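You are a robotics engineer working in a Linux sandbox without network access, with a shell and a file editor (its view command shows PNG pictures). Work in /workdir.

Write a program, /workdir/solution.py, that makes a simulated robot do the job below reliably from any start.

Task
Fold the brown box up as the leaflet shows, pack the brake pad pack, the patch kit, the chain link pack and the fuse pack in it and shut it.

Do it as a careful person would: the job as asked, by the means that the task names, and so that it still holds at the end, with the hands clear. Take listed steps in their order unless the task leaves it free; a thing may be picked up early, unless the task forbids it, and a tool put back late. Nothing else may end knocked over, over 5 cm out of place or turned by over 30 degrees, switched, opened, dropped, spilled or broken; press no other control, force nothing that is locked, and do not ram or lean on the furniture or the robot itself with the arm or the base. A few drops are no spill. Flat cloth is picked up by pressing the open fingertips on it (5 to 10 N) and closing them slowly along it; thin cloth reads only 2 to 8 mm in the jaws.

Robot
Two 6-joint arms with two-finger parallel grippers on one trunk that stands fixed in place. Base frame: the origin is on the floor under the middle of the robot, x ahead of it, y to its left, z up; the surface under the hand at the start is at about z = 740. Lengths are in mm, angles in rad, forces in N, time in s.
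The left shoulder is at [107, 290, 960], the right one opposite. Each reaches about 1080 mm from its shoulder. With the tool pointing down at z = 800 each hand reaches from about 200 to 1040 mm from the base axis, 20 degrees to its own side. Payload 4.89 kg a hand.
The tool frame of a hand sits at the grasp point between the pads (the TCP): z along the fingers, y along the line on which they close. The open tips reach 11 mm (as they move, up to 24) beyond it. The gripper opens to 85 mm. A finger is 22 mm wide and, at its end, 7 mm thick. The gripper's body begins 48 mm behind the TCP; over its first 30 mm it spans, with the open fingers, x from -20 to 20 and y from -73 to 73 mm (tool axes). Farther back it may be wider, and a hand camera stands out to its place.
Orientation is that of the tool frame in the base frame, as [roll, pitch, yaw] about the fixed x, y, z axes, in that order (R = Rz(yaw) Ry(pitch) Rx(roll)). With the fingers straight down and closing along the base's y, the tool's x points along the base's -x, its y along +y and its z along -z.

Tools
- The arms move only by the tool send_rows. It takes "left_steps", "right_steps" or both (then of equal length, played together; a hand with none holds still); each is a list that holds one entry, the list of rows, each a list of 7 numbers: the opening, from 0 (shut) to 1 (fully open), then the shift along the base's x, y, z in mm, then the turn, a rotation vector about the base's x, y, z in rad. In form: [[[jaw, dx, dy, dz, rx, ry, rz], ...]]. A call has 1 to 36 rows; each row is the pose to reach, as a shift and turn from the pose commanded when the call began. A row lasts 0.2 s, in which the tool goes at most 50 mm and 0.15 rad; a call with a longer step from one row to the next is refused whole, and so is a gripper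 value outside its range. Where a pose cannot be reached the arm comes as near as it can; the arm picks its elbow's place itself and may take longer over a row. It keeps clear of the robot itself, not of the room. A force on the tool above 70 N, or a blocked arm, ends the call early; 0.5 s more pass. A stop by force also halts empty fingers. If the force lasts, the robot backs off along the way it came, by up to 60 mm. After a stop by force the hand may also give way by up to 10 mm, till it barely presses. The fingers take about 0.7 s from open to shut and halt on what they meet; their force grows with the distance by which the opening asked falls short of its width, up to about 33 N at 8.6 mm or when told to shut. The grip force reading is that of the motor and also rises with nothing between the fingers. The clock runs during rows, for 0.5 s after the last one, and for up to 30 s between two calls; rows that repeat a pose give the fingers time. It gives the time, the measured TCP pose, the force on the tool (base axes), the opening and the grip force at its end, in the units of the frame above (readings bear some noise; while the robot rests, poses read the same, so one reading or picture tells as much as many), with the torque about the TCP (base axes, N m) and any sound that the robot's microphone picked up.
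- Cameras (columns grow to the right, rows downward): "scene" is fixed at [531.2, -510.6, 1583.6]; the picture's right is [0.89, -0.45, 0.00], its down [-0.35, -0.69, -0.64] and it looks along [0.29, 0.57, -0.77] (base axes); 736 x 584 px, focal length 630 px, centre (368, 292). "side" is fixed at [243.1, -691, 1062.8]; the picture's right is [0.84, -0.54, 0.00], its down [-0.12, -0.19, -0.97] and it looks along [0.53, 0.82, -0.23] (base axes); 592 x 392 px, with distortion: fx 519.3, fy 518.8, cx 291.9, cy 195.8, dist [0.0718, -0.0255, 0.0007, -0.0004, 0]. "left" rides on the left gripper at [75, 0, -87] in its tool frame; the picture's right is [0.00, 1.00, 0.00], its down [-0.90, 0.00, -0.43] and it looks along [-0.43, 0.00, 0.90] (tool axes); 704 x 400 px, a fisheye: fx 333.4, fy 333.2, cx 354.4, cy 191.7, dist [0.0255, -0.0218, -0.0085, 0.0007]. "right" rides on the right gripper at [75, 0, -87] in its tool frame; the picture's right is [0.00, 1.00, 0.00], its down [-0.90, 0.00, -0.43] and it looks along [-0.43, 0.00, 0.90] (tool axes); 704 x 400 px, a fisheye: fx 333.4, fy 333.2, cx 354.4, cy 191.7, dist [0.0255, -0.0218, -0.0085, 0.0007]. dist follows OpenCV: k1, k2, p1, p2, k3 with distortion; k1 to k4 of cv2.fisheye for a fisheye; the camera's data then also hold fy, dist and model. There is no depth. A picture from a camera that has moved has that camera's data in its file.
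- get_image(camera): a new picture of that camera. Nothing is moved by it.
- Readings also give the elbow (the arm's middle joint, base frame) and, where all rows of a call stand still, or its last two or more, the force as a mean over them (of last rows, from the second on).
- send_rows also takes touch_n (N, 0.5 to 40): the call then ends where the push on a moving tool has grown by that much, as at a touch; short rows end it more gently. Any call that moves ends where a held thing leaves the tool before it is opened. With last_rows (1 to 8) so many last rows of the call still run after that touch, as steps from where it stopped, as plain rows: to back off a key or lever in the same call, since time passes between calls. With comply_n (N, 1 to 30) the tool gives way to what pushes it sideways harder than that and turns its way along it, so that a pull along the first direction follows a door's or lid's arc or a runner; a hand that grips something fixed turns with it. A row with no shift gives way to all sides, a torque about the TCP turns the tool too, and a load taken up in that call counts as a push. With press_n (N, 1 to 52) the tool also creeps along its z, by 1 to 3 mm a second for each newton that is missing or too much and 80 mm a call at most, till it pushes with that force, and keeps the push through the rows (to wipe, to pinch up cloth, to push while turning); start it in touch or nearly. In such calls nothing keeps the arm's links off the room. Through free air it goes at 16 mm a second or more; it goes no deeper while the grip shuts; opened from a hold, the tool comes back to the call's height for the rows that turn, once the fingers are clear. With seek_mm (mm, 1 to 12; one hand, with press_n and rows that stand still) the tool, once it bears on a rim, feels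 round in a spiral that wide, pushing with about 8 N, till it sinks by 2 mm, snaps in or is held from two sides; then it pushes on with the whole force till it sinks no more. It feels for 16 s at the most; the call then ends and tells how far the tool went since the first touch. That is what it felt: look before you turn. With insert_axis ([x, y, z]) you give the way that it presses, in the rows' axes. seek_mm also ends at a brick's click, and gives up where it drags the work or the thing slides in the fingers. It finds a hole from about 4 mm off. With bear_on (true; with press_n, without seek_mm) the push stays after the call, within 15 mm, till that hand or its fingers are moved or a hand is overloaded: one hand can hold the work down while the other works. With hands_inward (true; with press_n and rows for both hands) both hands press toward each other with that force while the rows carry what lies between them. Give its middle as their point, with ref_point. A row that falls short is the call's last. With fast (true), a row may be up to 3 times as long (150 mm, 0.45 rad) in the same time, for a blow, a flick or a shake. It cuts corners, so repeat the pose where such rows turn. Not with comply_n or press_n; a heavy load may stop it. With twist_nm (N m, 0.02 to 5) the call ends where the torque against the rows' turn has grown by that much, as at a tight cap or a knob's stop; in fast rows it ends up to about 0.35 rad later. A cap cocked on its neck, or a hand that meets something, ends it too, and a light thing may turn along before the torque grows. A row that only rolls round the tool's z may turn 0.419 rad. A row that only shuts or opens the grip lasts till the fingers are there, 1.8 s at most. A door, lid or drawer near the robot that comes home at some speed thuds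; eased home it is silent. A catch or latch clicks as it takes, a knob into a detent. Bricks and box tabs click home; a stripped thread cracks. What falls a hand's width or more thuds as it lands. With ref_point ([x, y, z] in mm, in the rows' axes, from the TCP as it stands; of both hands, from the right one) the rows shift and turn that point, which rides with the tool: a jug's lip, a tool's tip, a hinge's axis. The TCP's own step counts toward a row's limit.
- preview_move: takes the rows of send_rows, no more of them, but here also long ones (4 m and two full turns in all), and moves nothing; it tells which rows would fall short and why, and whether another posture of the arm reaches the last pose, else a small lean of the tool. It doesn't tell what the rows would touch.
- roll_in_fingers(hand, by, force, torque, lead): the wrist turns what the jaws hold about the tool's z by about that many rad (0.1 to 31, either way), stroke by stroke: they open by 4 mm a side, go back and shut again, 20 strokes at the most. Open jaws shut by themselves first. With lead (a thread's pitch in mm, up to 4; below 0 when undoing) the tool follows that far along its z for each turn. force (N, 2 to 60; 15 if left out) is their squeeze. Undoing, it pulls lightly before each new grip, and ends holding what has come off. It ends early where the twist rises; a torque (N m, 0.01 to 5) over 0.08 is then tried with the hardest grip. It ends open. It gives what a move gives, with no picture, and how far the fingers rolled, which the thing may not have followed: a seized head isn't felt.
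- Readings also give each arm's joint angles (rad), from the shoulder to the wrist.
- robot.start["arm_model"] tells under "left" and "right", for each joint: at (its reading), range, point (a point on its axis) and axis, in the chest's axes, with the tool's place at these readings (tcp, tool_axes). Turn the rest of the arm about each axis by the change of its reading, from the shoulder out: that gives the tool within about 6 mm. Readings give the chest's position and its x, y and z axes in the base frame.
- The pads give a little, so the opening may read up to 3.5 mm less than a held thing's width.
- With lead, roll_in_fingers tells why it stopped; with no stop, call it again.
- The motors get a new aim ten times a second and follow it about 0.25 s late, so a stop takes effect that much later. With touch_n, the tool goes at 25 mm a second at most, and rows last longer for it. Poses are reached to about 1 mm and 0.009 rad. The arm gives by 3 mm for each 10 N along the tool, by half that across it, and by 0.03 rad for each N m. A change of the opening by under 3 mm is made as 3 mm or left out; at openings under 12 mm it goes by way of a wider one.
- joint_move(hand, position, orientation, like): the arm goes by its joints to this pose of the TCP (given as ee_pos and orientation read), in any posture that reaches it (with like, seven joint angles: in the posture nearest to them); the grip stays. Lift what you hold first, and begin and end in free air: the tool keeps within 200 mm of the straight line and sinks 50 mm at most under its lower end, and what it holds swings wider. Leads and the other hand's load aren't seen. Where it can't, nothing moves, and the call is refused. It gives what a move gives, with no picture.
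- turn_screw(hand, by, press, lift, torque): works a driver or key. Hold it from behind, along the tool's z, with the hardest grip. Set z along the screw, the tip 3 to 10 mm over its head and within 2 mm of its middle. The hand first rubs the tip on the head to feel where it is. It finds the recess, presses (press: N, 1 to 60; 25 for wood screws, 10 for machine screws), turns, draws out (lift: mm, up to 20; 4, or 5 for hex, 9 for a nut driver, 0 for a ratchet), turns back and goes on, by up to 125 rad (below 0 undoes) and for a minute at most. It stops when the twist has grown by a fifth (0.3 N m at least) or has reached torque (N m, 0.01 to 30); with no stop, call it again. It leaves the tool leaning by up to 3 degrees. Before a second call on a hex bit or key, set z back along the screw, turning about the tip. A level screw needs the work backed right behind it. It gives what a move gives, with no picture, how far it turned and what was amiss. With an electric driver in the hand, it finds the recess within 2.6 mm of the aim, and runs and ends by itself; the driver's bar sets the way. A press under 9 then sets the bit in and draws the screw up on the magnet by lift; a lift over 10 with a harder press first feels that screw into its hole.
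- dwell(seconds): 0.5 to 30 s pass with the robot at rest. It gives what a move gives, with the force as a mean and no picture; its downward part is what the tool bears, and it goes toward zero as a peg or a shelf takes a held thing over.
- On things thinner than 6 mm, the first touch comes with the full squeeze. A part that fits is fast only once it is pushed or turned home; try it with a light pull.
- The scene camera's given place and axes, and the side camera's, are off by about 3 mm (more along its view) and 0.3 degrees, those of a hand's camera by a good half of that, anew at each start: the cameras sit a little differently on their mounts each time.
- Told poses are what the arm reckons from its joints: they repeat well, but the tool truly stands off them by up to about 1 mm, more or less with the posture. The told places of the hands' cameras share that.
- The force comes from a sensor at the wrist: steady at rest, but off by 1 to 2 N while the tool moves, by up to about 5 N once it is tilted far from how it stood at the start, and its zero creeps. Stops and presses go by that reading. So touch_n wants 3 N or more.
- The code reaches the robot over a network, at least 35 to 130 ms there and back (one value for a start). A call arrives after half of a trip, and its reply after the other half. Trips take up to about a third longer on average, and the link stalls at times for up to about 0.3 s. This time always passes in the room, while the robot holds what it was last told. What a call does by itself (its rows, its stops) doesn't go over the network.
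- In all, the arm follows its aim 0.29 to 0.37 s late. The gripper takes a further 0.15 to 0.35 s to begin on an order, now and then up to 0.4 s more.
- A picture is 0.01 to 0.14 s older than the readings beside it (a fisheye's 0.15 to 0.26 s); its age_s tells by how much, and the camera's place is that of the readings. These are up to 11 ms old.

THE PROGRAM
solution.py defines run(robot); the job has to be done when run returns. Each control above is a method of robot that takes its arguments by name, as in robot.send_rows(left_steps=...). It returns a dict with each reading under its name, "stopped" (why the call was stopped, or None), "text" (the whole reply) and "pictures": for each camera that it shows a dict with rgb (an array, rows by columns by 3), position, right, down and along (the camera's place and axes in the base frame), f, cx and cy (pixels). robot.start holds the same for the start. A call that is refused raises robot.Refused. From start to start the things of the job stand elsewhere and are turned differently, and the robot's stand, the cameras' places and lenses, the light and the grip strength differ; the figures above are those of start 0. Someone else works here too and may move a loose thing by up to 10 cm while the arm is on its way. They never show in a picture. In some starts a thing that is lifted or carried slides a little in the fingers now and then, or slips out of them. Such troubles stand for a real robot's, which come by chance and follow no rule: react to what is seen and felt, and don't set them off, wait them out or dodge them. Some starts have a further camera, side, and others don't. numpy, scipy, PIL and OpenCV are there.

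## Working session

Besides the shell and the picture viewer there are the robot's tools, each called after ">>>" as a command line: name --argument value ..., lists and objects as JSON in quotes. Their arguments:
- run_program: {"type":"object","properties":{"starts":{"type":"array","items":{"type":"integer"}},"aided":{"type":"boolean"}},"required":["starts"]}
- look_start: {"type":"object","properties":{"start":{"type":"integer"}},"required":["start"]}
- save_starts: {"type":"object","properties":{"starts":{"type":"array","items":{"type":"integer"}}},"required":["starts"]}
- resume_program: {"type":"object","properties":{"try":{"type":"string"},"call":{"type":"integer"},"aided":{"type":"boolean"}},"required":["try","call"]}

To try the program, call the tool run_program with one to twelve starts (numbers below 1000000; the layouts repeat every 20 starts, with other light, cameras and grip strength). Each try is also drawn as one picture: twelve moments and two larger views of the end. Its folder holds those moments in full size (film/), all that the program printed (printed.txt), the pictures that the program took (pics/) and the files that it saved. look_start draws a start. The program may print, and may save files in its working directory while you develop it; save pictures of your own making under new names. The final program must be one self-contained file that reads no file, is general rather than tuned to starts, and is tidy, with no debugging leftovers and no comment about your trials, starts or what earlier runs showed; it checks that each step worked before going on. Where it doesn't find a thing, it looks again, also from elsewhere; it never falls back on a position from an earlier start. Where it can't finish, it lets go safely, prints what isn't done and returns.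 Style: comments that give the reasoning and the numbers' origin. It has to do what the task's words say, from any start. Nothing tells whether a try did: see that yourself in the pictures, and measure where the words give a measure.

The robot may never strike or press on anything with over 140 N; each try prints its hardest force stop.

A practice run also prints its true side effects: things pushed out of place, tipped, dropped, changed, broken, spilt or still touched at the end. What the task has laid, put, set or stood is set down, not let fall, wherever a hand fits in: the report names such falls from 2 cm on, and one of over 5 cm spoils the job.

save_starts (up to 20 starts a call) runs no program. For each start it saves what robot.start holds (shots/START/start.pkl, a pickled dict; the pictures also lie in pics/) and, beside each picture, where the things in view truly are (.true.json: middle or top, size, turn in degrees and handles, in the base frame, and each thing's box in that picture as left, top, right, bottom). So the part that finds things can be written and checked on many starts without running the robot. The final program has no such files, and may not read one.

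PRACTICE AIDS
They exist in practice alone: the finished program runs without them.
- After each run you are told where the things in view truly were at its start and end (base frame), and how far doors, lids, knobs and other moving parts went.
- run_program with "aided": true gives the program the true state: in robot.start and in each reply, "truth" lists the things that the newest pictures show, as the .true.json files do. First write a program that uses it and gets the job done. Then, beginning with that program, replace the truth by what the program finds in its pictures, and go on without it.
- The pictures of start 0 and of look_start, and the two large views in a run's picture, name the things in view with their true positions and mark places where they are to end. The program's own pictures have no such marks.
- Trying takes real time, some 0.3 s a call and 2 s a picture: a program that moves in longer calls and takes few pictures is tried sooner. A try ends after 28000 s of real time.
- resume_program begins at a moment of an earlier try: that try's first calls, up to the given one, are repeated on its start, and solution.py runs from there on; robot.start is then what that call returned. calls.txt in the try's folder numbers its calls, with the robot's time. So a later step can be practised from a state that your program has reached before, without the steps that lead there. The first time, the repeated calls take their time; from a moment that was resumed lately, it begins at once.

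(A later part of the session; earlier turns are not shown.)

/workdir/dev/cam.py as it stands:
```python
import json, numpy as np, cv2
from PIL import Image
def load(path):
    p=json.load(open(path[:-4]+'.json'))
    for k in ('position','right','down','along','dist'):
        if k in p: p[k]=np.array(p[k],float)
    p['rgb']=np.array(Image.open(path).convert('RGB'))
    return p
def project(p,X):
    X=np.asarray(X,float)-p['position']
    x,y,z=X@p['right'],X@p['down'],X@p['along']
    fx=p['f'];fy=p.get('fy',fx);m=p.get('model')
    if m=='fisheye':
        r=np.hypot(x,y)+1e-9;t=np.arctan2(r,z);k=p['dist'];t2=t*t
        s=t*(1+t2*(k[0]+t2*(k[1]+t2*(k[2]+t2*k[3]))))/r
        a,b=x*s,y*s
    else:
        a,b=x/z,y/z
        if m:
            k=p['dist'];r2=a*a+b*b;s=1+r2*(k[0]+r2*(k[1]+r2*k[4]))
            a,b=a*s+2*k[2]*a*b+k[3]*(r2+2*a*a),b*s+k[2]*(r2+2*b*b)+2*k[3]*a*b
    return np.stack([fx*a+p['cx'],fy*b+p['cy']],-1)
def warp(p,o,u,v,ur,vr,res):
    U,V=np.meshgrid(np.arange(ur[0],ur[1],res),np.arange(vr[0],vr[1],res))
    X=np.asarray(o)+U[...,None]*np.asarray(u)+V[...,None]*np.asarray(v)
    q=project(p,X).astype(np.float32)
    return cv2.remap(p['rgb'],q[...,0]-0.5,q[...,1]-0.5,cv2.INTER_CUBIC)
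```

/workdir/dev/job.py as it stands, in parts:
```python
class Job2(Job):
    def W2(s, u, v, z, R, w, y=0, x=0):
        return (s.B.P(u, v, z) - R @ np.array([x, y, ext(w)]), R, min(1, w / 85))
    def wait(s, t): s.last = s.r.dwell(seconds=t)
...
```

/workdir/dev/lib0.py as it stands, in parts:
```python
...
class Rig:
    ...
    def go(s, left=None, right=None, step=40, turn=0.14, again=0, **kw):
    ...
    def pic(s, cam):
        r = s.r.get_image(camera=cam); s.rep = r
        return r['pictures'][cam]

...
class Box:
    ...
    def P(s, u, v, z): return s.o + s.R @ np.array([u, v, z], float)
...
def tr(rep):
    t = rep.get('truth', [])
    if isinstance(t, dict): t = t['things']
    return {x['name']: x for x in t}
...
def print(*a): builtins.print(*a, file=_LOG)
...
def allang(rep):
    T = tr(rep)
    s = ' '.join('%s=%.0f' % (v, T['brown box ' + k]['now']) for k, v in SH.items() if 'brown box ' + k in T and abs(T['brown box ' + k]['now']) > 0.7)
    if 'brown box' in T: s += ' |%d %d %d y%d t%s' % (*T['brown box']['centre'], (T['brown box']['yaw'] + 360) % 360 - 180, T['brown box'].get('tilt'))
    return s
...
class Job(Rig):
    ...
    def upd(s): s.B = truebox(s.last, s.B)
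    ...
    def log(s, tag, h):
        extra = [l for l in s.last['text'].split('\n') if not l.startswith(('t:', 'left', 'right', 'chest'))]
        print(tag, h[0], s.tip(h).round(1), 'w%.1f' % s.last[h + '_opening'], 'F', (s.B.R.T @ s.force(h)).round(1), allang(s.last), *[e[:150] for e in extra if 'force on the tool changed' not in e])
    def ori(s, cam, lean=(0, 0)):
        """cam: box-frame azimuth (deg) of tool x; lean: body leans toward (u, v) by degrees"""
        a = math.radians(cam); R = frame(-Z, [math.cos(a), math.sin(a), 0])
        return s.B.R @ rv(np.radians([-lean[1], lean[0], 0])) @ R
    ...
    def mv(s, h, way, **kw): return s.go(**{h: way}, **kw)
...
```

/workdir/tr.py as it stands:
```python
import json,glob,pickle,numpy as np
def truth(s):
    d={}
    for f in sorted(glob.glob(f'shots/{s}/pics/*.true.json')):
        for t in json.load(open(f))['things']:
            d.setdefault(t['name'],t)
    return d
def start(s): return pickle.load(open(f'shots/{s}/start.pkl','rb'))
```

>>> resume_program --try "019_start4" --call 168 --aided true

```text
start 4: the program ran to its end; ended at 504 s after 37 calls; force stops 0; side effects: none; picture: runs/020_start4/film.png
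truly, at the start (base frame, mm): brown box middle [545.0, 73.0, 741.0], turned -171.0 degrees; brake pad pack middle [493.0, 322.0, 750.0], turned 130.0 degrees; brown box inside top [545.0, 71.0, 743.0], turned -171.0 degrees; patch kit middle [657.0, 532.0, 750.0], turned -102.0 degrees; chain link pack middle [714.0, 300.0, 749.0], turned -15.0 degrees; fuse pack middle [586.0, 395.0, 749.0], turned -88.0 degrees; brown box back wall middle [563.0, -37.0, 741.0], turned to -0.0 degrees (shut 90.0, open 0.0); brown box left back ear middle [682.0, -17.0, 741.0], turned to 0.0 degrees (shut 90.0, open 0.0); brown box right back ear middle [443.0, -56.0, 741.0], turned to 0.0 degrees (shut 90.0, open 0.0); brown box left side middle [664.0, 92.0, 741.0], turned to 0.0 degrees (shut 90.0, open 0.0); brown box inner wall middle [518.0, 237.0, 741.0], turned to -0.0 degrees (shut 90.0, open 0.0); brown box right side middle [425.0, 53.0, 741.0], turned to 0.0 degrees (shut 90.0, open 0.0); brown box lid middle [580.0, -142.0, 741.0], turned to 0.0 degrees (shut 90.0, open 0.0); brown box wall top middle [522.0, 210.0, 741.0], turned to -0.0 degrees (shut 90.0, open 0.0); brown box front wall middle [527.0, 182.0, 741.0], turned to -0.0 degrees (shut 90.0, open 0.0); brown box left lid wing middle [690.0, -127.0, 741.0], turned to 0.0 degrees (shut 90.0, open 0.0)
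truly, at the end (base frame, mm): brown box middle [538.0, 170.0, 741.0], turned -169.0 degrees; brake pad pack middle [493.0, 322.0, 750.0], turned 129.0 degrees; brown box inside top [538.0, 169.0, 743.0], turned -169.0 degrees; patch kit middle [657.0, 532.0, 750.0], turned -102.0 degrees; chain link pack middle [714.0, 300.0, 749.0], turned -15.0 degrees; fuse pack middle [586.0, 395.0, 749.0], turned -88.0 degrees; brown box lid middle [567.0, 14.0, 848.0], turned to 18.3 degrees (shut 90.0, open 0.0); brown box wall top middle [522.0, 252.0, 791.0], turned to 81.6 degrees (shut 90.0, open 0.0); brown box inner wall middle [523.0, 249.0, 767.0], turned to 97.5 degrees (shut 90.0, open 0.0); brown box front wall middle [522.0, 256.0, 766.0], turned to 89.5 degrees (shut 90.0, open 0.0); brown box lid flap middle [572.0, -13.0, 938.0], turned to 57.7 degrees (shut 90.0, open 0.0); brown box right lid wing middle [474.0, 12.0, 860.0], turned to 90.5 degrees (shut 90.0, open 0.0); brown box left lid wing middle [655.0, 46.0, 860.0], turned to 90.4 degrees (shut 90.0, open 0.0); brown box right side middle [442.0, 152.0, 766.0], turned to 88.8 degrees (shut 90.0, open 0.0); brown box left side middle [633.0, 188.0, 766.0], turned to 88.8 degrees (shut 90.0, open 0.0); brown box back wall middle [557.0, 68.0, 759.0], turned to 44.4 degrees (shut 90.0, open 0.0)
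truly, parts that move: brown box back wall turns from 90 (shut) to 0 (open) degrees: -0 at the start, -0.2 to 90.5 on the way, 44.4 at the end; brown box left back ear turns from 90 (shut) to 0 (open) degrees: 0 at the start, 0 to 90.1 on the way, 89.5 at the end; brown box right back ear turns from 90 (shut) to 0 (open) degrees: 0 at the start, 0 to 90.1 on the way, 89.5 at the end; brown box left side turns from 90 (shut) to 0 (open) degrees: 0 at the start, 0 to 88.9 on the way, 88.8 at the end; brown box inner wall turns from 90 (shut) to 0 (open) degrees: -0 at the start, -0 to 97.5 on the way, 97.5 at the end; brown box right side turns from 90 (shut) to 0 (open) degrees: 0 at the start, 0 to 88.8 on the way, 88.8 at the end; brown box lid turns from 90 (shut) to 0 (open) degrees: 0 at the start, -0.8 to 44.9 on the way, 18.3 at the end; brown box wall top turns from 90 (shut) to 0 (open) degrees: -0 at the start, -0 to 81.8 on the way, 81.6 at the end
```

```bash
cd /workdir && ./lg 220 | sed 's/Sn=.. Sf=.. //; s/E[nf][bf]=[89][089] //g; s/WT=.. //; s/IW=.. //'
```

```text
holder l [-0.2 74.3 57.2] w0.0 F [-4.   0.2 21. ] FW=90 BW=29 FL=58 |556 72 741 y10 t0
under r [   0.1 -296.    32.3] w59.5 F [ 2.3 -2.2  3.9] FW=90 LID=-1 FL=58 Wn=90 Wf=90 |556 72 741 y10 t0
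upright r [  -0.2 -112.9   85.8] w59.5 F [ 1.5 -0.5  0.9] FW=90 BW=86 LID=8 Wn=90 Wf=90 |556 72 741 y10 t0
lid 15 r [  -0.  -102.1   74.3] w59.5 F [ 1.5 -2.7  2.1] FW=90 BW=90 LID=13 Wn=90 Wf=90 |556 72 741 y10 t0
lid 30 r [ -0.  -91.1  70.6] w60.0 F [ 1.2 -2.6  2.9] FW=90 BW=90 LID=26 Wn=90 Wf=90 |556 72 741 y10 t0
lid 40 r [ -0.2 -83.6  65. ] w57.6 F [ 2.5 -1.8  3.4] FW=90 BW=90 LID=37 FL=58 Wn=90 |556 72 741 y10 t0
lid 50 r [ -0.2 -72.5  64.4] w58.1 F [ 1.7 -2.9  1.7] FW=90 BW=90 LID=45 FL=58 Wn=90 |556 73 741 y10 t0
let go l [  0.  120.6  72.9] w0.0 F [ 0.3 -0.2 -0.2] FW=90 BW=52 LID=19 Wn=90 Wf=90 |539 164 741 y11 t0
lid 60 r [ -0.1 -68.4  56.6] w56.9 F [ 1.6 -0.5  0.3] FW=90 BW=52 LID=20 Wn=90 Wf=90 |539 166 741 y11 t0
lid 68 r [ -0.4 -65.8  51.2] w56.9 F [ 1.6 -0.3  0.8] Sf=89 FW=90 BW=52 LID=20 Wn=90 Wf=90 |538 167 741 y11 t0
pre l [  0.  126.3  81.7] w0.0 F [ 0.1 -0.  -0.6] Sn=89 FW=90 BW=52 LID=20 Wn=90 Wf=90 |538 168 741 y11 t0
flap in l [-0.5 80.1 80.5] w0.0 F [ 0.1 -0.1 -0.1] BW=51 LID=20 Wn=90 Wf=90 |538 169 741 y11 t0
down r [ -0.5 -65.7  48.6] w56.9 F [ 1.7 -0.5  0.2] FW=90 BW=51 LID=20 Wn=90 Wf=90 |538 169 741 y11 t0
down l [ 0.1 82.1 71.9] w0.0 F [-0.2 -0.2  0. ] FW=90 BW=51 LID=20 Wn=90 Wf=90 |538 169 741 y11 t0
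down r [ -0.5 -65.6  45.6] w56.9 F [1.5 0.1 0.7] FW=90 BW=50 LID=20 Wn=90 |538 169 741 y11 t0
down l [-0.5 83.8 61.4] w0.0 F [-0.1 -0.4  0.2] FW=90 BW=50 LID=20 Wn=90 |538 169 741 y11 t0
down r [ -0.5 -65.6  42.6] w56.9 F [ 1.5 -0.5  0.2] FW=90 BW=50 LID=20 Wn=90 |538 169 741 y11 t0
down l [-0.2 86.6 51.7] w0.0 F [-0.5 -0.5  0.4] FW=90 BW=50 LID=20 Wn=90 |538 169 741 y11 t0
left away r [ -0.5 -65.6  42.6] w56.9 F [ 1.5 -0.1  0.3] Sn=89 FW=90 BW=50 LID=19 Wn=90 Wf=90 |538 170 741 y11 t0
shut r [ -0.6 -65.7  38.3] w56.9 F [ 1.6 -0.1  0.6] Sn=89 FW=90 BW=49 LID=19 Wn=90 Wf=90 |538 170 741 y11 t0
shut r [ -0.  -65.7  34.2] w56.9 F [1.6 0.2 0.1] Sn=89 FW=90 BW=48 LID=19 Wn=90 Wf=90 |538 170 741 y11 t0
shut r [  0.  -65.4  31.4] w56.9 F [1.7 0.2 0.4] Sn=89 FW=90 BW=48 LID=19 Wn=90 Wf=90 |538 170 741 y11 t0
shut r [  0.2 -65.7  28. ] w56.9 F [1.5 0.  0.4] Sn=89 FW=90 BW=47 LID=19 Wn=90 Wf=90 |538 170 741 y11 t0
held r [  0.1 -65.6  28. ] w56.9 F [1.  0.1 0.4] Sn=89 FW=90 BW=47 LID=19 Wn=90 Wf=90 |538 170 741 y11 t0
free r [   0.1 -117.    89.5] w57.1 F [1.6 0.  0.1] FW=90 BW=44 LID=18 FL=58 Wn=90 Wf=90 |538 170 741 y11 t0
later r [   0.  -117.    89.4] w57.1 F [1.7 0.5 0.1] FW=90 BW=44 LID=18 FL=58 Wn=90 Wf=90 |538 170 741 y11 t0
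FW=90 BW=44 LID=18 FL=58 Wn=90 Wf=90 |538 170 741 y11 t0
```

```bash
cd /workdir && sed -n 168,180p runs/020_start4/calls.txt | tr '\n' ';'; cat > dev/e7.py <<'E'
def run(robot):
    g = Job2(robot)
    g.B = Box((556, 72), math.radians(10)); g.upd()
    def face(v, z, lean, x=0): return g.W2(0, v, z, g.ori(90, (0, lean)), 0, 0, x)
    g.mv('left', [face(84, 49, 50, 11)], turn=.07)
    g.mv('left', [(None, None)] * 4, press_n=20, bear_on=True, insert_axis=[0, 0, -1])
    g.log('holder', 'left')
    h = 'right'; w = 58; phi = 45
    def push(v, z, phi, outer): return g.W2(0, v, z, g.ori(180, (0, -phi)), w, w / 2 + 7 * outer)
    def onlid(bw, lid, r, phi, outer):
        a = math.radians(bw); b = math.radians(bw + lid)
        return push(-86.5 - 49 * math.cos(a) - r * math.cos(b) + 1. * math.sin(b), 1.5 + 49 * math.sin(a) + r * math.sin(b) + 1. * math.cos(b), phi, outer)
    for lid in (15, 30, 40, 50, 58, 65):
        g.mv(h, [onlid(90, lid - 5, 48, 42, lid < 48), onlid(90, lid, 46, 42, lid < 48)], step=5); g.log('lid %d' % lid, h)
    g.pic('scene'); g.pic('left')
    g.mv('left', [face(84, 57, 50, 11), face(130, 70, 50, 11)], step=10); g.log('let go', 'left')
    for lid in (69,):
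        g.mv(h, [onlid(90, lid, 45, 40, 0)], step=5); g.log('lid %d' % lid, h)
    g.pic('left')
    g.mv('left', [face(120, 88, 15, -11)]); g.log('pre', 'left')
    g.pic('left')
    g.mv('left', [face(90, 88, 15, -11), face(70, 88, 15, -11)], step=5); g.log('flap in', 'left')
    g.pic('scene'); g.pic('left')
    for z, v, zr in ((79, 72, 63), (70, 74, 60.5), (60, 76, 58)):
        g.go(left=[face(v, z, 15, -11)], right=[push(-44.5, zr, 40, 0)], step=5); g.log('down', h); g.log('down', 'left')
    g.mv('left', [face(100, 70, 15, -11), face(120, 100, 15, -11)], step=8); g.log('left away', h)
    for zr in (54, 50, 47, 44):
        g.mv(h, [push(-44.5, zr, 40, 0)], step=3); g.log('shut', h)
    g.wait(5); g.log('held', h)
    g.mv(h, [(g.p[h] - 80 * g.R[h][:, 2], None)], step=10); g.log('free', h)
    g.pic('scene'); g.pic('left')
    g.wait(20); g.log('later', h)
    g.pic('scene'); g.pic('side'); print(allang(g.rep))
E
cat dev/lib0.py dev/job.py dev/e7.py > solution.py
```

```text
168 436.8 s get_image;169 438.1 s send_rows;170 440.1 s send_rows;171 441.6 s send_rows;172 444.9 s send_rows;173 444.9 s get_image;174 445.0 s get_image;175 451.3 s send_rows;176 451.3 s get_image;177 452.9 s send_rows;178 454.2 s send_rows;179 456.0 s send_rows;180 457.3 s send_rows;
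```

>>> resume_program --try "020_start4" --call 176 --aided true

```text
start 4: the program ran to its end; ended at 510 s after 33 calls; force stops 0; side effects: spares box lid is still touched; picture: runs/021_start4/film.png
truly, at the start (base frame, mm): brown box middle [545.0, 73.0, 741.0], turned -171.0 degrees; brake pad pack middle [493.0, 322.0, 750.0], turned 130.0 degrees; brown box inside top [545.0, 71.0, 743.0], turned -171.0 degrees; patch kit middle [657.0, 532.0, 750.0], turned -102.0 degrees; chain link pack middle [714.0, 300.0, 749.0], turned -15.0 degrees; fuse pack middle [586.0, 395.0, 749.0], turned -88.0 degrees; brown box back wall middle [563.0, -37.0, 741.0], turned to -0.0 degrees (shut 90.0, open 0.0); brown box left back ear middle [682.0, -17.0, 741.0], turned to 0.0 degrees (shut 90.0, open 0.0); brown box right back ear middle [443.0, -56.0, 741.0], turned to 0.0 degrees (shut 90.0, open 0.0); brown box left side middle [664.0, 92.0, 741.0], turned to 0.0 degrees (shut 90.0, open 0.0); brown box inner wall middle [518.0, 237.0, 741.0], turned to -0.0 degrees (shut 90.0, open 0.0); brown box right side middle [425.0, 53.0, 741.0], turned to 0.0 degrees (shut 90.0, open 0.0); brown box lid middle [580.0, -142.0, 741.0], turned to 0.0 degrees (shut 90.0, open 0.0); brown box wall top middle [522.0, 210.0, 741.0], turned to -0.0 degrees (shut 90.0, open 0.0); brown box front wall middle [527.0, 182.0, 741.0], turned to -0.0 degrees (shut 90.0, open 0.0); brown box left lid wing middle [690.0, -127.0, 741.0], turned to 0.0 degrees (shut 90.0, open 0.0)
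truly, at the end (base frame, mm): brown box middle [556.0, 74.0, 741.0], turned -170.0 degrees; brake pad pack middle [493.0, 322.0, 750.0], turned 129.0 degrees; brown box inside top [556.0, 72.0, 743.0], turned -170.0 degrees; patch kit middle [657.0, 532.0, 750.0], turned -102.0 degrees; chain link pack middle [714.0, 300.0, 749.0], turned -15.0 degrees; fuse pack middle [586.0, 395.0, 749.0], turned -88.0 degrees; brown box lid middle [572.0, -13.0, 858.0], turned to 55.6 degrees (shut 90.0, open 0.0); brown box wall top middle [541.0, 156.0, 791.0], turned to 81.5 degrees (shut 90.0, open 0.0); brown box back wall middle [574.0, -26.0, 761.0], turned to 53.9 degrees (shut 90.0, open 0.0); brown box front wall middle [541.0, 159.0, 766.0], turned to 89.5 degrees (shut 90.0, open 0.0); brown box inner wall middle [542.0, 152.0, 767.0], turned to 97.5 degrees (shut 90.0, open 0.0); brown box right lid wing middle [478.0, -10.0, 855.0], turned to 90.4 degrees (shut 90.0, open 0.0); brown box right back ear middle [503.0, -21.0, 767.0], turned to 88.1 degrees (shut 90.0, open 0.0); brown box left lid wing middle [659.0, 22.0, 855.0], turned to 90.3 degrees (shut 90.0, open 0.0); brown box lid flap middle [563.0, 33.0, 942.0], turned to 50.3 degrees (shut 90.0, open 0.0); brown box right side middle [461.0, 57.0, 766.0], turned to 88.8 degrees (shut 90.0, open 0.0)
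truly, parts that move: brown box back wall turns from 90 (shut) to 0 (open) degrees: -0 at the start, -0 to 90.5 on the way, 53.9 at the end; brown box left back ear turns from 90 (shut) to 0 (open) degrees: 0 at the start, 0 to 90.1 on the way, 88.1 at the end; brown box right back ear turns from 90 (shut) to 0 (open) degrees: 0 at the start, 0 to 90.1 on the way, 88.1 at the end; brown box left side turns from 90 (shut) to 0 (open) degrees: 0 at the start, 0 to 88.9 on the way, 88.8 at the end; brown box inner wall turns from 90 (shut) to 0 (open) degrees: -0 at the start, -0 to 97.5 on the way, 97.5 at the end; brown box right side turns from 90 (shut) to 0 (open) degrees: 0 at the start, 0 to 88.8 on the way, 88.8 at the end; brown box lid turns from 90 (shut) to 0 (open) degrees: 0 at the start, -0.8 to 89 on the way, 55.6 at the end; brown box wall top turns from 90 (shut) to 0 (open) degrees: -0 at the start, -0 to 81.7 on the way, 81.5 at the end
```

```bash
cd /workdir && ./lg 220 | sed 's/Sn=.. Sf=.. //; s/E[nf][bf]=[89][089] //g; s/WT=.. //; s/IW=.. //'
```

```text
holder l [-0.  77.1 60. ] w0.0 F [-0.   1.  19.6] FW=90 BW=86 LID=6 Wn=90 Wf=90 |556 72 742 y10 t0
lid 15 r [  -0.2 -100.9   71.9] w59.5 F [ 1.  -3.5  2.3] FW=90 BW=90 LID=15 Wn=90 Wf=90 |556 72 741 y10 t0
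lid 30 r [ -0.2 -90.3  67.1] w57.6 F [ 2.  -1.7  3.2] FW=90 BW=90 LID=29 Wn=90 Wf=90 |556 72 741 y10 t0
lid 40 r [ -0.3 -83.1  62.5] w57.1 F [ 1.5 -1.9  3.1] FW=90 BW=90 LID=39 FL=58 Wn=90 |556 72 741 y10 t0
lid 50 r [ -0.2 -72.6  60.8] w58.1 F [ 2.  -2.7  1.7] FW=90 BW=90 LID=48 FL=58 Wn=90 |556 73 741 y10 t0
lid 58 r [ -0.2 -68.8  55.4] w58.1 F [ 2.3 -2.1  2.5] FW=90 BW=90 LID=57 FL=58 Wn=90 |556 73 741 y10 t0
lid 65 r [ -0.1 -66.4  51.2] w58.1 F [ 3.2 -2.7  2.7] FW=90 BW=90 LID=64 FL=58 Wn=90 |556 73 741 y10 t0
let go l [ -1.  123.1  71. ] w0.0 F [ 0.2 -0.2 -0.1] Sn=89 FW=90 BW=90 LID=61 FL=58 Wn=90 Wf=90 |554 80 741 y11 t0
lid 69 r [ -0.4 -66.   47.9] w57.6 F [2.  0.2 3.8] Sn=89 FW=90 BW=90 LID=65 FL=58 Wn=90 Wf=90 |554 80 741 y11 t0
pre l [ -0.7 130.   77.5] w0.0 F [-0.2 -0.1 -0.3] Sn=89 FW=90 BW=90 LID=66 FL=58 Wn=90 Wf=90 |554 80 741 y11 t0
flap in l [-0.4 81.4 77.3] w0.0 F [0.1 3.  0.2] FW=90 BW=90 LID=59 FL=105 Wn=90 Wf=90 |555 80 741 y11 t0
down r [  0.1 -67.7  48.5] w58.8 F [ 0.3 -1.9 10.3] FW=90 BW=90 LID=64 FL=106 Wn=90 Wf=90 |555 80 741 y11 t0
down l [-0.9 82.8 68.2] w0.0 F [0.1 2.1 0.1] FW=90 BW=90 LID=64 FL=106 Wn=90 Wf=90 |555 80 741 y11 t0
down r [  0.5 -67.3  46.2] w58.3 F [ 0.6 -1.5  9.8] FW=90 BW=88 LID=68 FL=104 Wn=90 Wf=90 |555 80 741 y11 t0
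down l [-0.6 85.2 59.8] w0.0 F [ 0.   1.7 -0.1] FW=90 BW=88 LID=68 FL=104 Wn=90 Wf=90 |555 80 741 y11 t0
down r [  0.5 -67.2  44. ] w58.8 F [ 1.3 -1.3 10.5] FW=90 BW=88 LID=73 FL=104 Wn=90 Wf=90 |555 80 741 y11 t0
down l [-0.5 86.6 53.3] w0.0 F [-1.5  0.6  6.5] FW=90 BW=88 LID=73 FL=104 Wn=90 Wf=90 |555 80 741 y11 t0
left away r [  0.2 -66.3  40.2] w57.6 F [2.  0.4 3.1] FW=90 BW=88 LID=79 FL=63 Wn=90 Wf=90 |555 80 741 y11 t0
shut r [  0.2 -66.2  36.4] w58.1 F [1.1 0.7 4.6] FW=90 BW=87 LID=85 FL=58 Wn=90 Wf=90 |555 80 741 y11 t0
shut r [  0.2 -66.   34.6] w58.3 F [0.7 0.3 8.1] FW=90 BW=87 LID=87 FL=48 Wn=90 Wf=90 |555 80 741 y11 t0
shut r [  0.3 -65.8  33.4] w59.3 F [-0.3  0.5 12.4] FW=90 BW=88 LID=88 FL=41 Wn=90 Wf=90 |555 80 741 y11 t0
shut r [  0.4 -66.3  32.5] w60.0 F [-1.4  0.1 17. ] FW=90 BW=87 LID=89 FL=37 Wn=90 Wf=90 |555 80 741 y11 t0
held r [  0.8 -66.3  32.4] w60.0 F [-0.1  0.1 16.4] FW=90 BW=87 LID=89 FL=35 Wn=90 Wf=90 |555 80 741 y11 t0
free r [  -0.2 -117.7   86.3] w57.1 F [2.  0.3 0.1] FW=90 BW=54 LID=56 FL=50 Wn=90 Wf=90 |556 74 741 y10 t0
later r [  -0.2 -117.7   86.3] w57.1 F [1.6 0.  0.2] FW=90 BW=54 LID=56 FL=50 Wn=90 Wf=90 |556 74 741 y10 t0
FW=90 BW=54 LID=56 Wn=90 Wf=90 |556 74 741 y10 t0
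```

```bash
cd /workdir && cat > dev/e7.py <<'E'
def run(robot):
    g = Job2(robot)
    g.B = Box((556, 72), math.radians(10)); g.upd()
    def face(v, z, lean, x=0): return g.W2(0, v, z, g.ori(90, (0, lean)), 0, 0, x)
    g.mv('left', [face(84, 49, 50, 11)], turn=.07)
    g.mv('left', [(None, None)] * 4, press_n=15, bear_on=True, insert_axis=[0, 0, -1])
    g.log('holder', 'left')
    h = 'right'; w = 85
    def push(v, z, phi, outer): return g.W2(0, v, z, g.ori(180, (0, -phi)), w, w / 2 + 7 * outer)
    def onlid(bw, lid, r, phi, outer):
        a = math.radians(bw); b = math.radians(bw + lid)
        return push(-86.5 - 49 * math.cos(a) - r * math.cos(b) + 1. * math.sin(b), 1.5 + 49 * math.sin(a) + r * math.sin(b) + 1. * math.cos(b), phi, outer)
    g.mv(h, [onlid(90, 0, 80, 30, 1)], step=10)
    for lid in (20, 40, 55, 66):
        g.mv(h, [onlid(90, lid - 10, 79, 28, lid < 70), onlid(90, lid, 79, 28, lid < 60)], step=8); g.log('lid %d' % lid, h)
    g.pic('scene'); g.pic('left')
    g.mv('left', [face(84, 57, 50, 11), (None, None), (None, None), (None, None), face(130, 64, 50, 11)], step=10); g.log('let go', 'left')
    g.mv(h, [onlid(90, 70, 78, 28, 0)], step=5); g.log('lid 70', h)
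    g.pic('left')
    g.mv('left', [face(120, 62, 10, -11)]); g.log('pre', 'left')
    g.pic('left')
    g.mv('left', [face(73.5, 62, 10, -11)], step=5); g.log('flap in', 'left')
    g.pic('scene'); g.pic('left')
    for zr in (72, 68, 64, 61):
        g.mv(h, [push(-13, zr, 28, 0)], step=3); g.log('down', h); g.log('down', 'left')
    g.mv('left', [face(100, 64, 10, -11), face(120, 100, 10, -11)], step=8); g.log('left away', h)
    for zr in (56, 52, 49, 46):
        g.mv(h, [push(-13, zr, 28, 0)], step=3); g.log('shut', h)
    g.wait(5); g.log('held', h)
    g.mv(h, [(g.p[h] + 20 * Z, None), (g.p[h] + 20 * Z - 80 * g.R[h][:, 2], None)], step=6); g.log('free', h)
    g.pic('scene'); g.pic('left')
    g.wait(20); g.log('later', h)
    g.pic('scene'); g.pic('side'); print(allang(g.rep))
E
cat dev/lib0.py dev/job.py dev/e7.py > solution.py
```

```text
(no output)
```

>>> resume_program --try "020_start4" --call 176 --aided true

```text
start 4: the program ran to its end; ended at 512 s after 33 calls; force stops 0; side effects: none; picture: runs/022_start4/film.png
truly, at the start (base frame, mm): brown box middle [545.0, 73.0, 741.0], turned -171.0 degrees; brake pad pack middle [493.0, 322.0, 750.0], turned 130.0 degrees; brown box inside top [545.0, 71.0, 743.0], turned -171.0 degrees; patch kit middle [657.0, 532.0, 750.0], turned -102.0 degrees; chain link pack middle [714.0, 300.0, 749.0], turned -15.0 degrees; fuse pack middle [586.0, 395.0, 749.0], turned -88.0 degrees; brown box back wall middle [563.0, -37.0, 741.0], turned to -0.0 degrees (shut 90.0, open 0.0); brown box left back ear middle [682.0, -17.0, 741.0], turned to 0.0 degrees (shut 90.0, open 0.0); brown box right back ear middle [443.0, -56.0, 741.0], turned to 0.0 degrees (shut 90.0, open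 0.0); brown box left side middle [664.0, 92.0, 741.0], turned to 0.0 degrees (shut 90.0, open 0.0); brown box inner wall middle [518.0, 237.0, 741.0], turned to -0.0 degrees (shut 90.0, open 0.0); brown box right side middle [425.0, 53.0, 741.0], turned to 0.0 degrees (shut 90.0, open 0.0); brown box lid middle [580.0, -142.0, 741.0], turned to 0.0 degrees (shut 90.0, open 0.0); brown box wall top middle [522.0, 210.0, 741.0], turned to -0.0 degrees (shut 90.0, open 0.0); brown box front wall middle [527.0, 182.0, 741.0], turned to -0.0 degrees (shut 90.0, open 0.0); brown box left lid wing middle [690.0, -127.0, 741.0], turned to 0.0 degrees (shut 90.0, open 0.0)
truly, at the end (base frame, mm): brake pad pack middle [493.0, 322.0, 750.0], turned 129.0 degrees; patch kit middle [657.0, 532.0, 750.0], turned -102.0 degrees; chain link pack middle [714.0, 300.0, 749.0], turned -15.0 degrees; fuse pack middle [586.0, 395.0, 749.0], turned -88.0 degrees; brown box wall top middle [541.0, 155.0, 791.0], turned to 81.5 degrees (shut 90.0, open 0.0); brown box back wall middle [572.0, -13.0, 766.0], turned to 87.5 degrees (shut 90.0, open 0.0); brown box front wall middle [541.0, 158.0, 766.0], turned to 89.5 degrees (shut 90.0, open 0.0); brown box inner wall middle [542.0, 151.0, 767.0], turned to 97.5 degrees (shut 90.0, open 0.0); brown box lid middle [557.0, 66.0, 788.0], turned to 94.3 degrees (shut 90.0, open 0.0); brown box right back ear middle [503.0, -22.0, 766.0], turned to 89.6 degrees (shut 90.0, open 0.0); brown box right front ear middle [475.0, 143.0, 766.0], turned to 89.6 degrees (shut 90.0, open 0.0); brown box right lid wing middle [466.0, 52.0, 769.0], turned to 89.8 degrees (shut 90.0, open 0.0); brown box right side middle [461.0, 56.0, 766.0], turned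 to 89.6 degrees (shut 90.0, open 0.0); brown box left side middle [651.0, 90.0, 766.0], turned to 89.6 degrees (shut 90.0, open 0.0); box leaflet middle [940.0, 215.0, 873.0], turned -103.0 degrees
truly, parts that move: brown box back wall turns from 90 (shut) to 0 (open) degrees: -0 at the start, -0 to 90.5 on the way, 87.5 at the end; brown box left back ear turns from 90 (shut) to 0 (open) degrees: 0 at the start, 0 to 90.1 on the way, 90.1 at the end; brown box right back ear turns from 90 (shut) to 0 (open) degrees: 0 at the start, 0 to 90.1 on the way, 89.6 at the end; brown box left side turns from 90 (shut) to 0 (open) degrees: 0 at the start, 0 to 89.6 on the way, 89.6 at the end; brown box inner wall turns from 90 (shut) to 0 (open) degrees: -0 at the start, -0 to 97.5 on the way, 97.5 at the end; brown box right side turns from 90 (shut) to 0 (open) degrees: 0 at the start, 0 to 89.6 on the way, 89.6 at the end; brown box lid turns from 90 (shut) to 0 (open) degrees: 0 at the start, 0 to 94.3 on the way, 94.3 at the end; brown box wall top turns from 90 (shut) to 0 (open) degrees: -0 at the start, -0 to 81.6 on the way, 81.5 at the end
```

```bash
cd /workdir && ./lg 220 | sed 's/Sn=.. Sf=.. //; s/E[nf][bf]=[89][089] //g; s/WT=.. //; s/IW=.. //'
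```

```text
holder l [ 0.1 77.1 60.2] w0.0 F [ 1.   0.6 14. ] FW=90 BW=86 LID=6 FL=58 Wn=90 Wf=90 |556 72 742 y10 t0
lid 20 r [  -0.  -103.2  101.9] w85.7 F [ 1.5 -2.3  1. ] FW=90 BW=90 LID=18 FL=58 Wn=90 Wf=90 |556 72 742 y10 t1
lid 40 r [ -0.2 -79.3  88.2] w85.7 F [ 1.4 -1.9  1.2] FW=90 BW=90 LID=38 FL=58 Wn=90 Wf=90 |556 72 742 y10 t0
lid 55 r [ -0.5 -65.4  72.2] w85.7 F [ 1.6 -2.1  1.5] FW=90 BW=90 LID=55 FL=58 Wn=90 Wf=90 |556 72 742 y10 t0
lid 66 r [ -0.1 -52.   62.8] w85.7 F [ 0.9 -1.6  1.4] FW=90 BW=90 LID=66 FL=58 Wn=90 Wf=90 |556 72 741 y10 t0
let go l [ -0.5 123.1  66.6] w0.0 F [ 0.3 -0.4  0. ] FW=90 BW=90 LID=66 FL=58 Wn=90 Wf=90 |556 73 741 y10 t0
lid 70 r [ -0.4 -50.5  57. ] w85.2 F [ 1.4 -0.2  1.6] FW=90 BW=90 LID=70 FL=58 Wn=90 Wf=90 |556 73 741 y10 t0
pre l [ -0.4 131.   55. ] w0.0 F [-0.3 -0.1  0.2] FW=90 BW=90 LID=70 FL=58 Wn=90 Wf=90 |556 73 741 y10 t0
flap in l [-0.4 84.7 53.8] w0.0 F [-0.3  2.6  0. ] FW=90 BW=88 LID=71 FL=95 Wn=90 |556 73 741 y10 t0
down r [  0.  -50.9  54.1] w85.9 F [ 0.6 -2.1  4.9] Sn=89 FW=90 BW=88 LID=74 FL=100 Wn=90 Wf=90 |556 73 741 y10 t0
down l [-1.2 84.7 54.1] w0.0 F [-0.6  2.3  0.1] Sn=89 FW=90 BW=88 LID=74 FL=100 Wn=90 Wf=90 |556 73 741 y10 t0
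down r [  0.  -51.8  48.7] w85.7 F [ 0.7 -2.1  3.2] Sn=89 FW=90 BW=87 LID=79 FL=99 Wn=90 Wf=90 |556 73 741 y10 t0
down l [-1.  84.5 54.5] w0.0 F [-0.9  2.   0.1] Sn=89 FW=90 BW=87 LID=79 FL=99 Wn=90 Wf=90 |556 73 741 y10 t0
down r [ -0.2 -51.5  45.8] w85.7 F [ 1.8 -2.2  3.4] Sn=89 FW=90 BW=87 LID=81 FL=98 Wn=90 Wf=90 |556 73 741 y10 t0
down l [-1.2 84.7 54.3] w0.0 F [-0.6  2.3  0. ] Sn=89 FW=90 BW=87 LID=81 FL=98 Wn=90 Wf=90 |556 73 741 y10 t0
down r [ -0.  -51.2  43.1] w85.7 F [ 1.  -2.8  4.8] Sn=89 FW=90 BW=87 LID=84 FL=97 Wn=90 Wf=90 |556 73 741 y10 t0
down l [-1.2 84.8 54.2] w0.0 F [-0.6  2.8  0. ] Sn=89 FW=90 BW=87 LID=84 FL=97 Wn=90 Wf=90 |556 73 741 y10 t0
left away r [ -0.4 -50.3  41.6] w85.2 F [ 2.  -0.8  2.2] Sn=89 FW=90 BW=87 LID=85 FL=91 Wn=90 Wf=90 |556 73 741 y10 t0
shut r [ -0.4 -50.3  37.1] w85.2 F [1.  0.9 2.7] Sn=89 FW=90 BW=87 LID=88 FL=90 Wn=90 Wf=90 |556 73 741 y10 t0
shut r [ -0.4 -50.5  32.3] w85.2 F [0.7 1.1 2.8] Sn=89 FW=90 BW=87 LID=91 FL=88 Wn=90 Wf=90 |556 73 741 y10 t0
shut r [ -0.3 -50.9  30. ] w85.2 F [1.6 0.8 3.2] Sn=89 FW=90 BW=87 LID=92 FL=87 Wn=90 Wf=90 |556 73 741 y10 t0
shut r [ -0.  -50.5  27.3] w85.2 F [0.5 0.7 4.5] Sn=90 FW=90 BW=88 LID=94 FL=86 Wn=90 Wf=90 |556 73 741 y10 t0
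held r [ -0.1 -50.6  27.3] w85.2 F [0.7 0.8 4.6] Sn=90 FW=90 BW=88 LID=94 FL=86 Wn=90 Wf=90 |556 73 741 y10 t0
free r [  0.1 -88.3 116.5] w85.2 F [ 1.3 -0.  -0.2] Sn=90 FW=90 BW=88 LID=94 FL=86 Wn=90 Wf=90 |556 73 741 y10 t0
later r [  0.2 -88.1 116.4] w85.2 F [ 1.1  0.2 -0.2] FW=90 BW=88 LID=94 FL=86 Wn=90 |556 73 741 y10 t0
FW=90 BW=88 LID=94 FL=86 Wn=90
```

View /workdir/runs/022_start4/film.png

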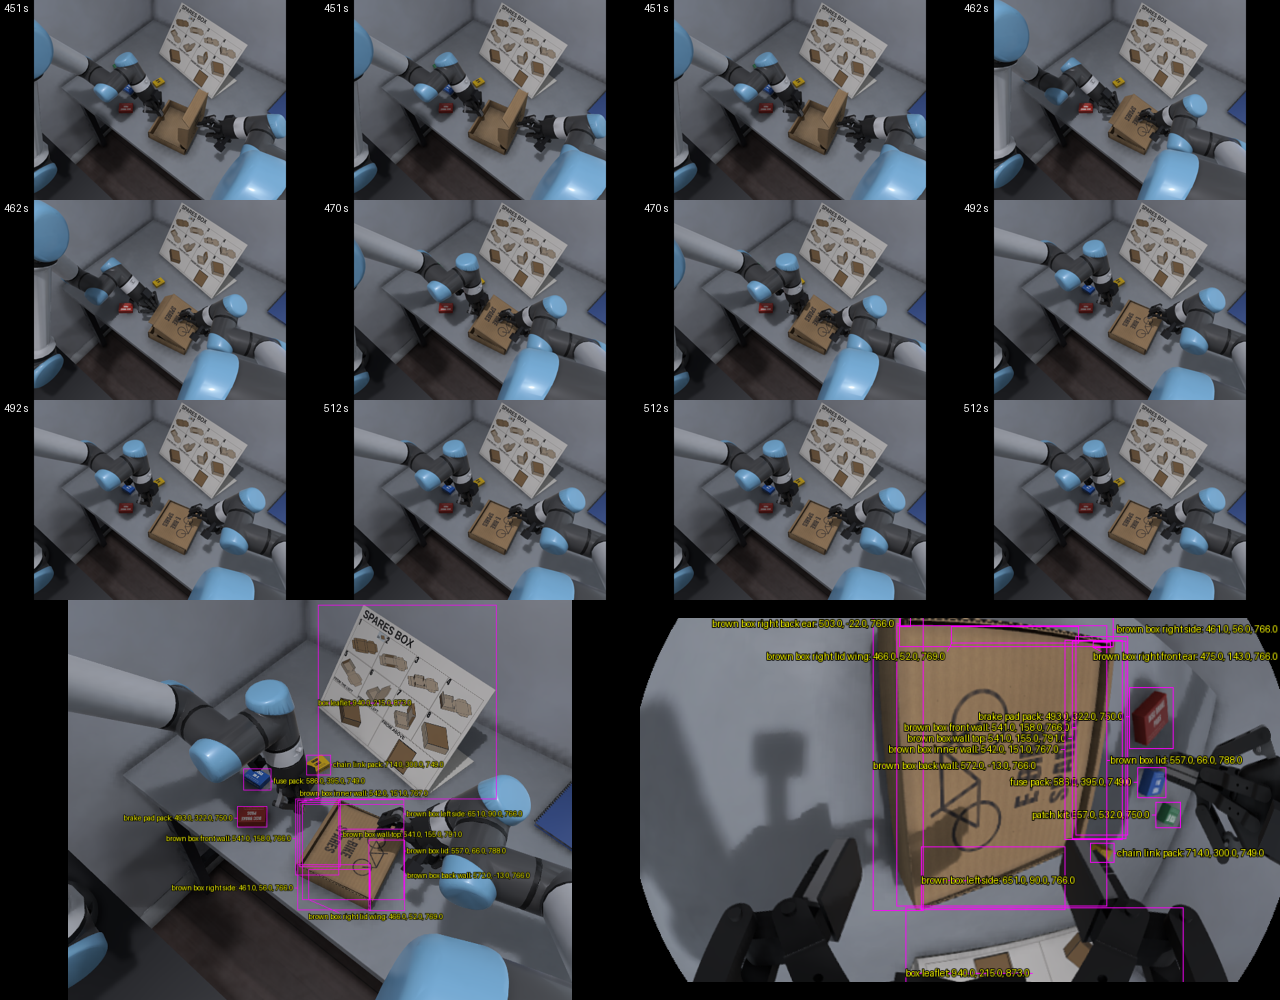

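```bash
cd /workdir
cp dev/e7.py dev/e7_ok.py
```

```text
(no output)
```

```bash
cd /workdir
python3 - <<'E'
import sys; sys.path.insert(0,'dev')
import tr, numpy as np, math
st=tr.start(0); print([k for k in st.keys()]); 
am=st['arm_model']['left']; print(am if not isinstance(am,dict) else {k:(v if k!='joints' else [dict(j) for j in v]) for k,v in am.items()})
for s in range(20):
    T=tr.truth(s); T=T if isinstance(T,dict) else {x['name']:x for x in T}
    st=tr.start(s)
    b=T['brown box']; y=math.radians(b['yaw']+180); c=np.array(b['centre'][:2]); R=np.array([[math.cos(y),-math.sin(y)],[math.sin(y),math.cos(y)]])
    L=np.array([107,290]); Rr=np.array([107,-290]); P=lambda u,v:c+R@[u,v]
    d=lambda S,u,v:int(np.linalg.norm(P(u,v)-S))
    o=' '.join('%s(%d,%d)'%(k.split()[0][:5] if 'leafl' not in k else 'LEAF',*(R.T@(np.array(v['centre'][:2])-c))) for k,v in T.items() if 'brown' not in k and 'centre' in v and np.linalg.norm(R.T@(np.array(v['centre'][:2])-c)-[0,-70])<(520 if 'leafl' in k else 400))
    print(s,c.astype(int),int((b['yaw']+360)%360-180),[round(x) for x in st['chest position']] if s<3 else '','Lfar',d(L,165,10),'Lwing',d(L,152,-225),'Rwing',d(Rr,152,-225),'Rear',d(Rr,110,-125),'Rpress',d(Rr,62,81),'Rnear',d(Rr,-165,0),d(Rr,-152,-230),o)
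E
```

```text
['stopped', 'text', 't', 'left_ee_pos', 'left_orientation', 'left_force', 'left_wrist_torque', 'left_opening', 'left_grip_force', 'left_joint angles', 'left_elbow', 'right_ee_pos', 'right_orientation', 'right_force', 'right_wrist_torque', 'right_opening', 'right_grip_force', 'right_joint angles', 'right_elbow', 'chest position', 'chest axes', 'pictures', 'arm_model']
{'at': [-0.34889, -0.45029, 0.0, 2.0745, 1.62438, 1.57045, -0.34889], 'range': [[-2.96706, 2.96706], [-1.65806, 1.95477], [0.0, 0.0], [0.03491, 2.86234], [-1.15192, 4.76475], [-2.96706, 2.96706], [-3.05433, 3.05433]], 'point': [[60.0, 420.0, 0.0], [107.2, 290.3, 0.0], [107.2, 290.3, 0.0], [-111.4, 350.2, 382.7], [256.5, 484.0, 361.7], [299.9, 364.7, 361.7], [393.9, 398.8, 261.7]], 'axis': [[0.0, 0.0, -1.0], [-0.3418, 0.9398, 0.0], [0.0, 0.0, 0.0], [-0.3418, 0.9398, 0.0], [0.3418, -0.9398, 0.0], [0.9398, 0.3418, 0.0001], [-0.0002, 0.0003, 1.0]], 'slides': [False, False, False, False, False, False, False], 'tcp': [393.9, 398.8, 119.7], 'tool_axes': [[-1.0, 0.0, -0.0002], [0.0, 1.0, -0.0003], [0.0002, -0.0003, -1.0]]}
0 [745  79] 7 [0, 0, 960] Lfar 820 Lwing 916 Rwing 832 Rear 804 Rpress 827 Rnear 588 529 brake(-102,244) fuse(-4,248)
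1 [581  67] -15 [0, 0, 960] Lfar 685 Lwing 739 Rwing 571 Rear 585 Rpress 695 Rnear 508 319 patch(-43,264) chain(-151,249)
2 [582  84] -12 [0, 0, 960] Lfar 678 Lwing 736 Rwing 589 Rear 601 Rpress 706 Rnear 514 331 brake(143,215) patch(-60,249)
3 [681 115] 10  Lfar 747 Lwing 847 Rwing 791 Rear 765 Rpress 794 Rnear 557 488 brake(71,257) chain(201,129)
4 [545  73] 9  Lfar 626 Lwing 749 Rwing 644 Rear 621 Rpress 664 Rnear 435 342 brake(-12,254) chain(202,197) fuse(90,311)
5 [540 109] -3  Lfar 624 Lwing 706 Rwing 596 Rear 599 Rpress 690 Rnear 487 322 brake(-161,286) patch(76,289) chain(-54,254) fuse(165,263)
6 [582 141] 0  Lfar 654 Lwing 730 Rwing 659 Rear 660 Rpress 741 Rnear 530 380 brake(111,289) chain(-16,231) fuse(217,240)
7 [446 136] -1  Lfar 525 Lwing 618 Rwing 525 Rear 537 Rpress 646 Rnear 462 270 brake(-69,303) chain(65,316) LEAF(343,-142)
8 [801 115] 6  Lfar 869 Lwing 949 Rwing 890 Rear 867 Rpress 894 Rnear 656 589 brake(-58,307) fuse(144,239)
9 [571   4] -29  Lfar 709 Lwing 740 Rwing 488 Rear 516 Rpress 650 Rnear 492 275 patch(-96,283) chain(-190,243) fuse(26,271)
10 [509 112] -7  Lfar 597 Lwing 672 Rwing 549 Rear 562 Rpress 670 Rnear 484 294 chain(-4,259) fuse(168,278)
11 [707  91] -11  Lfar 795 Lwing 836 Rwing 718 Rear 724 Rpress 811 Rnear 601 446 brake(-146,215) chain(132,230)
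12 [724 109] -12  Lfar 807 Lwing 839 Rwing 733 Rear 743 Rpress 835 Rnear 628 468 patch(-133,251) fuse(85,260) LEAF(267,-34)
13 [708   9] 13  Lfar 794 Lwing 925 Rwing 807 Rear 763 Rpress 753 Rnear 512 506 chain(176,211)
14 [586  60] 28  Lfar 636 Lwing 802 Rwing 752 Rear 698 Rpress 669 Rnear 430 459 brake(180,172) patch(146,291) fuse(287,11)
15 [672  13] 0  Lfar 777 Lwing 875 Rwing 721 Rear 698 Rpress 735 Rnear 501 419 patch(-105,275)
16 [499 146] 3  Lfar 570 Lwing 662 Rwing 597 Rear 599 Rpress 687 Rnear 484 320 brake(-31,316) patch(209,184)
17 [709  34] 19  Lfar 778 Lwing 920 Rwing 834 Rear 784 Rpress 761 Rnear 521 536 chain(142,241) fuse(201,147)
18 [593  42] 7  Lfar 684 Lwing 803 Rwing 676 Rear 649 Rpress 682 Rnear 448 373 brake(-43,283) chain(39,248)
19 [484  29] 36  Lfar 528 Lwing 724 Rwing 671 Rear 608 Rpress 566 Rnear 329 391 brake(100,271) patch(238,183) fuse(352,90)
```

```bash
cd /workdir && python3 - <<'E'
import sys; sys.path.insert(0,'dev')
import cam, tr, numpy as np, math, glob, cv2
from PIL import Image
ims=[]
for s in range(20):
    p=cam.load('shots/%d/pics/000_scene.png'%s)
    im=cam.warp(p,[0,0,740],[0,-1,0],[-1,0,0],(-700,650),(-1200,-250),3.5).copy()
    im=np.clip(im*(120/np.median(im[im.sum(2)>0])),0,255).astype('uint8')
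    for x in range(300,1200,100):
        r=int((1200-x)/3.5); cv2.line(im,(0,r),(8,r),(255,255,0)); cv2.putText(im,str(x//100),(10,r+4),0,.35,(255,255,0))
        im[r,::6]=(255,255,0)
    for y0 in (420,-420): cv2.circle(im,(int((700-y0)/3.5),int((1200-60)/3.5)),int(915/3.5),(0,255,0) if y0>0 else (255,0,0),1)
    cv2.putText(im,str(s),(340,22),0,.7,(255,255,255),2)
    ims.append(im)
Image.fromarray(np.vstack([np.hstack(ims[i*4:i*4+4]) for i in range(5)])).save('v/a.png')
E
```

```text
(no output)
```

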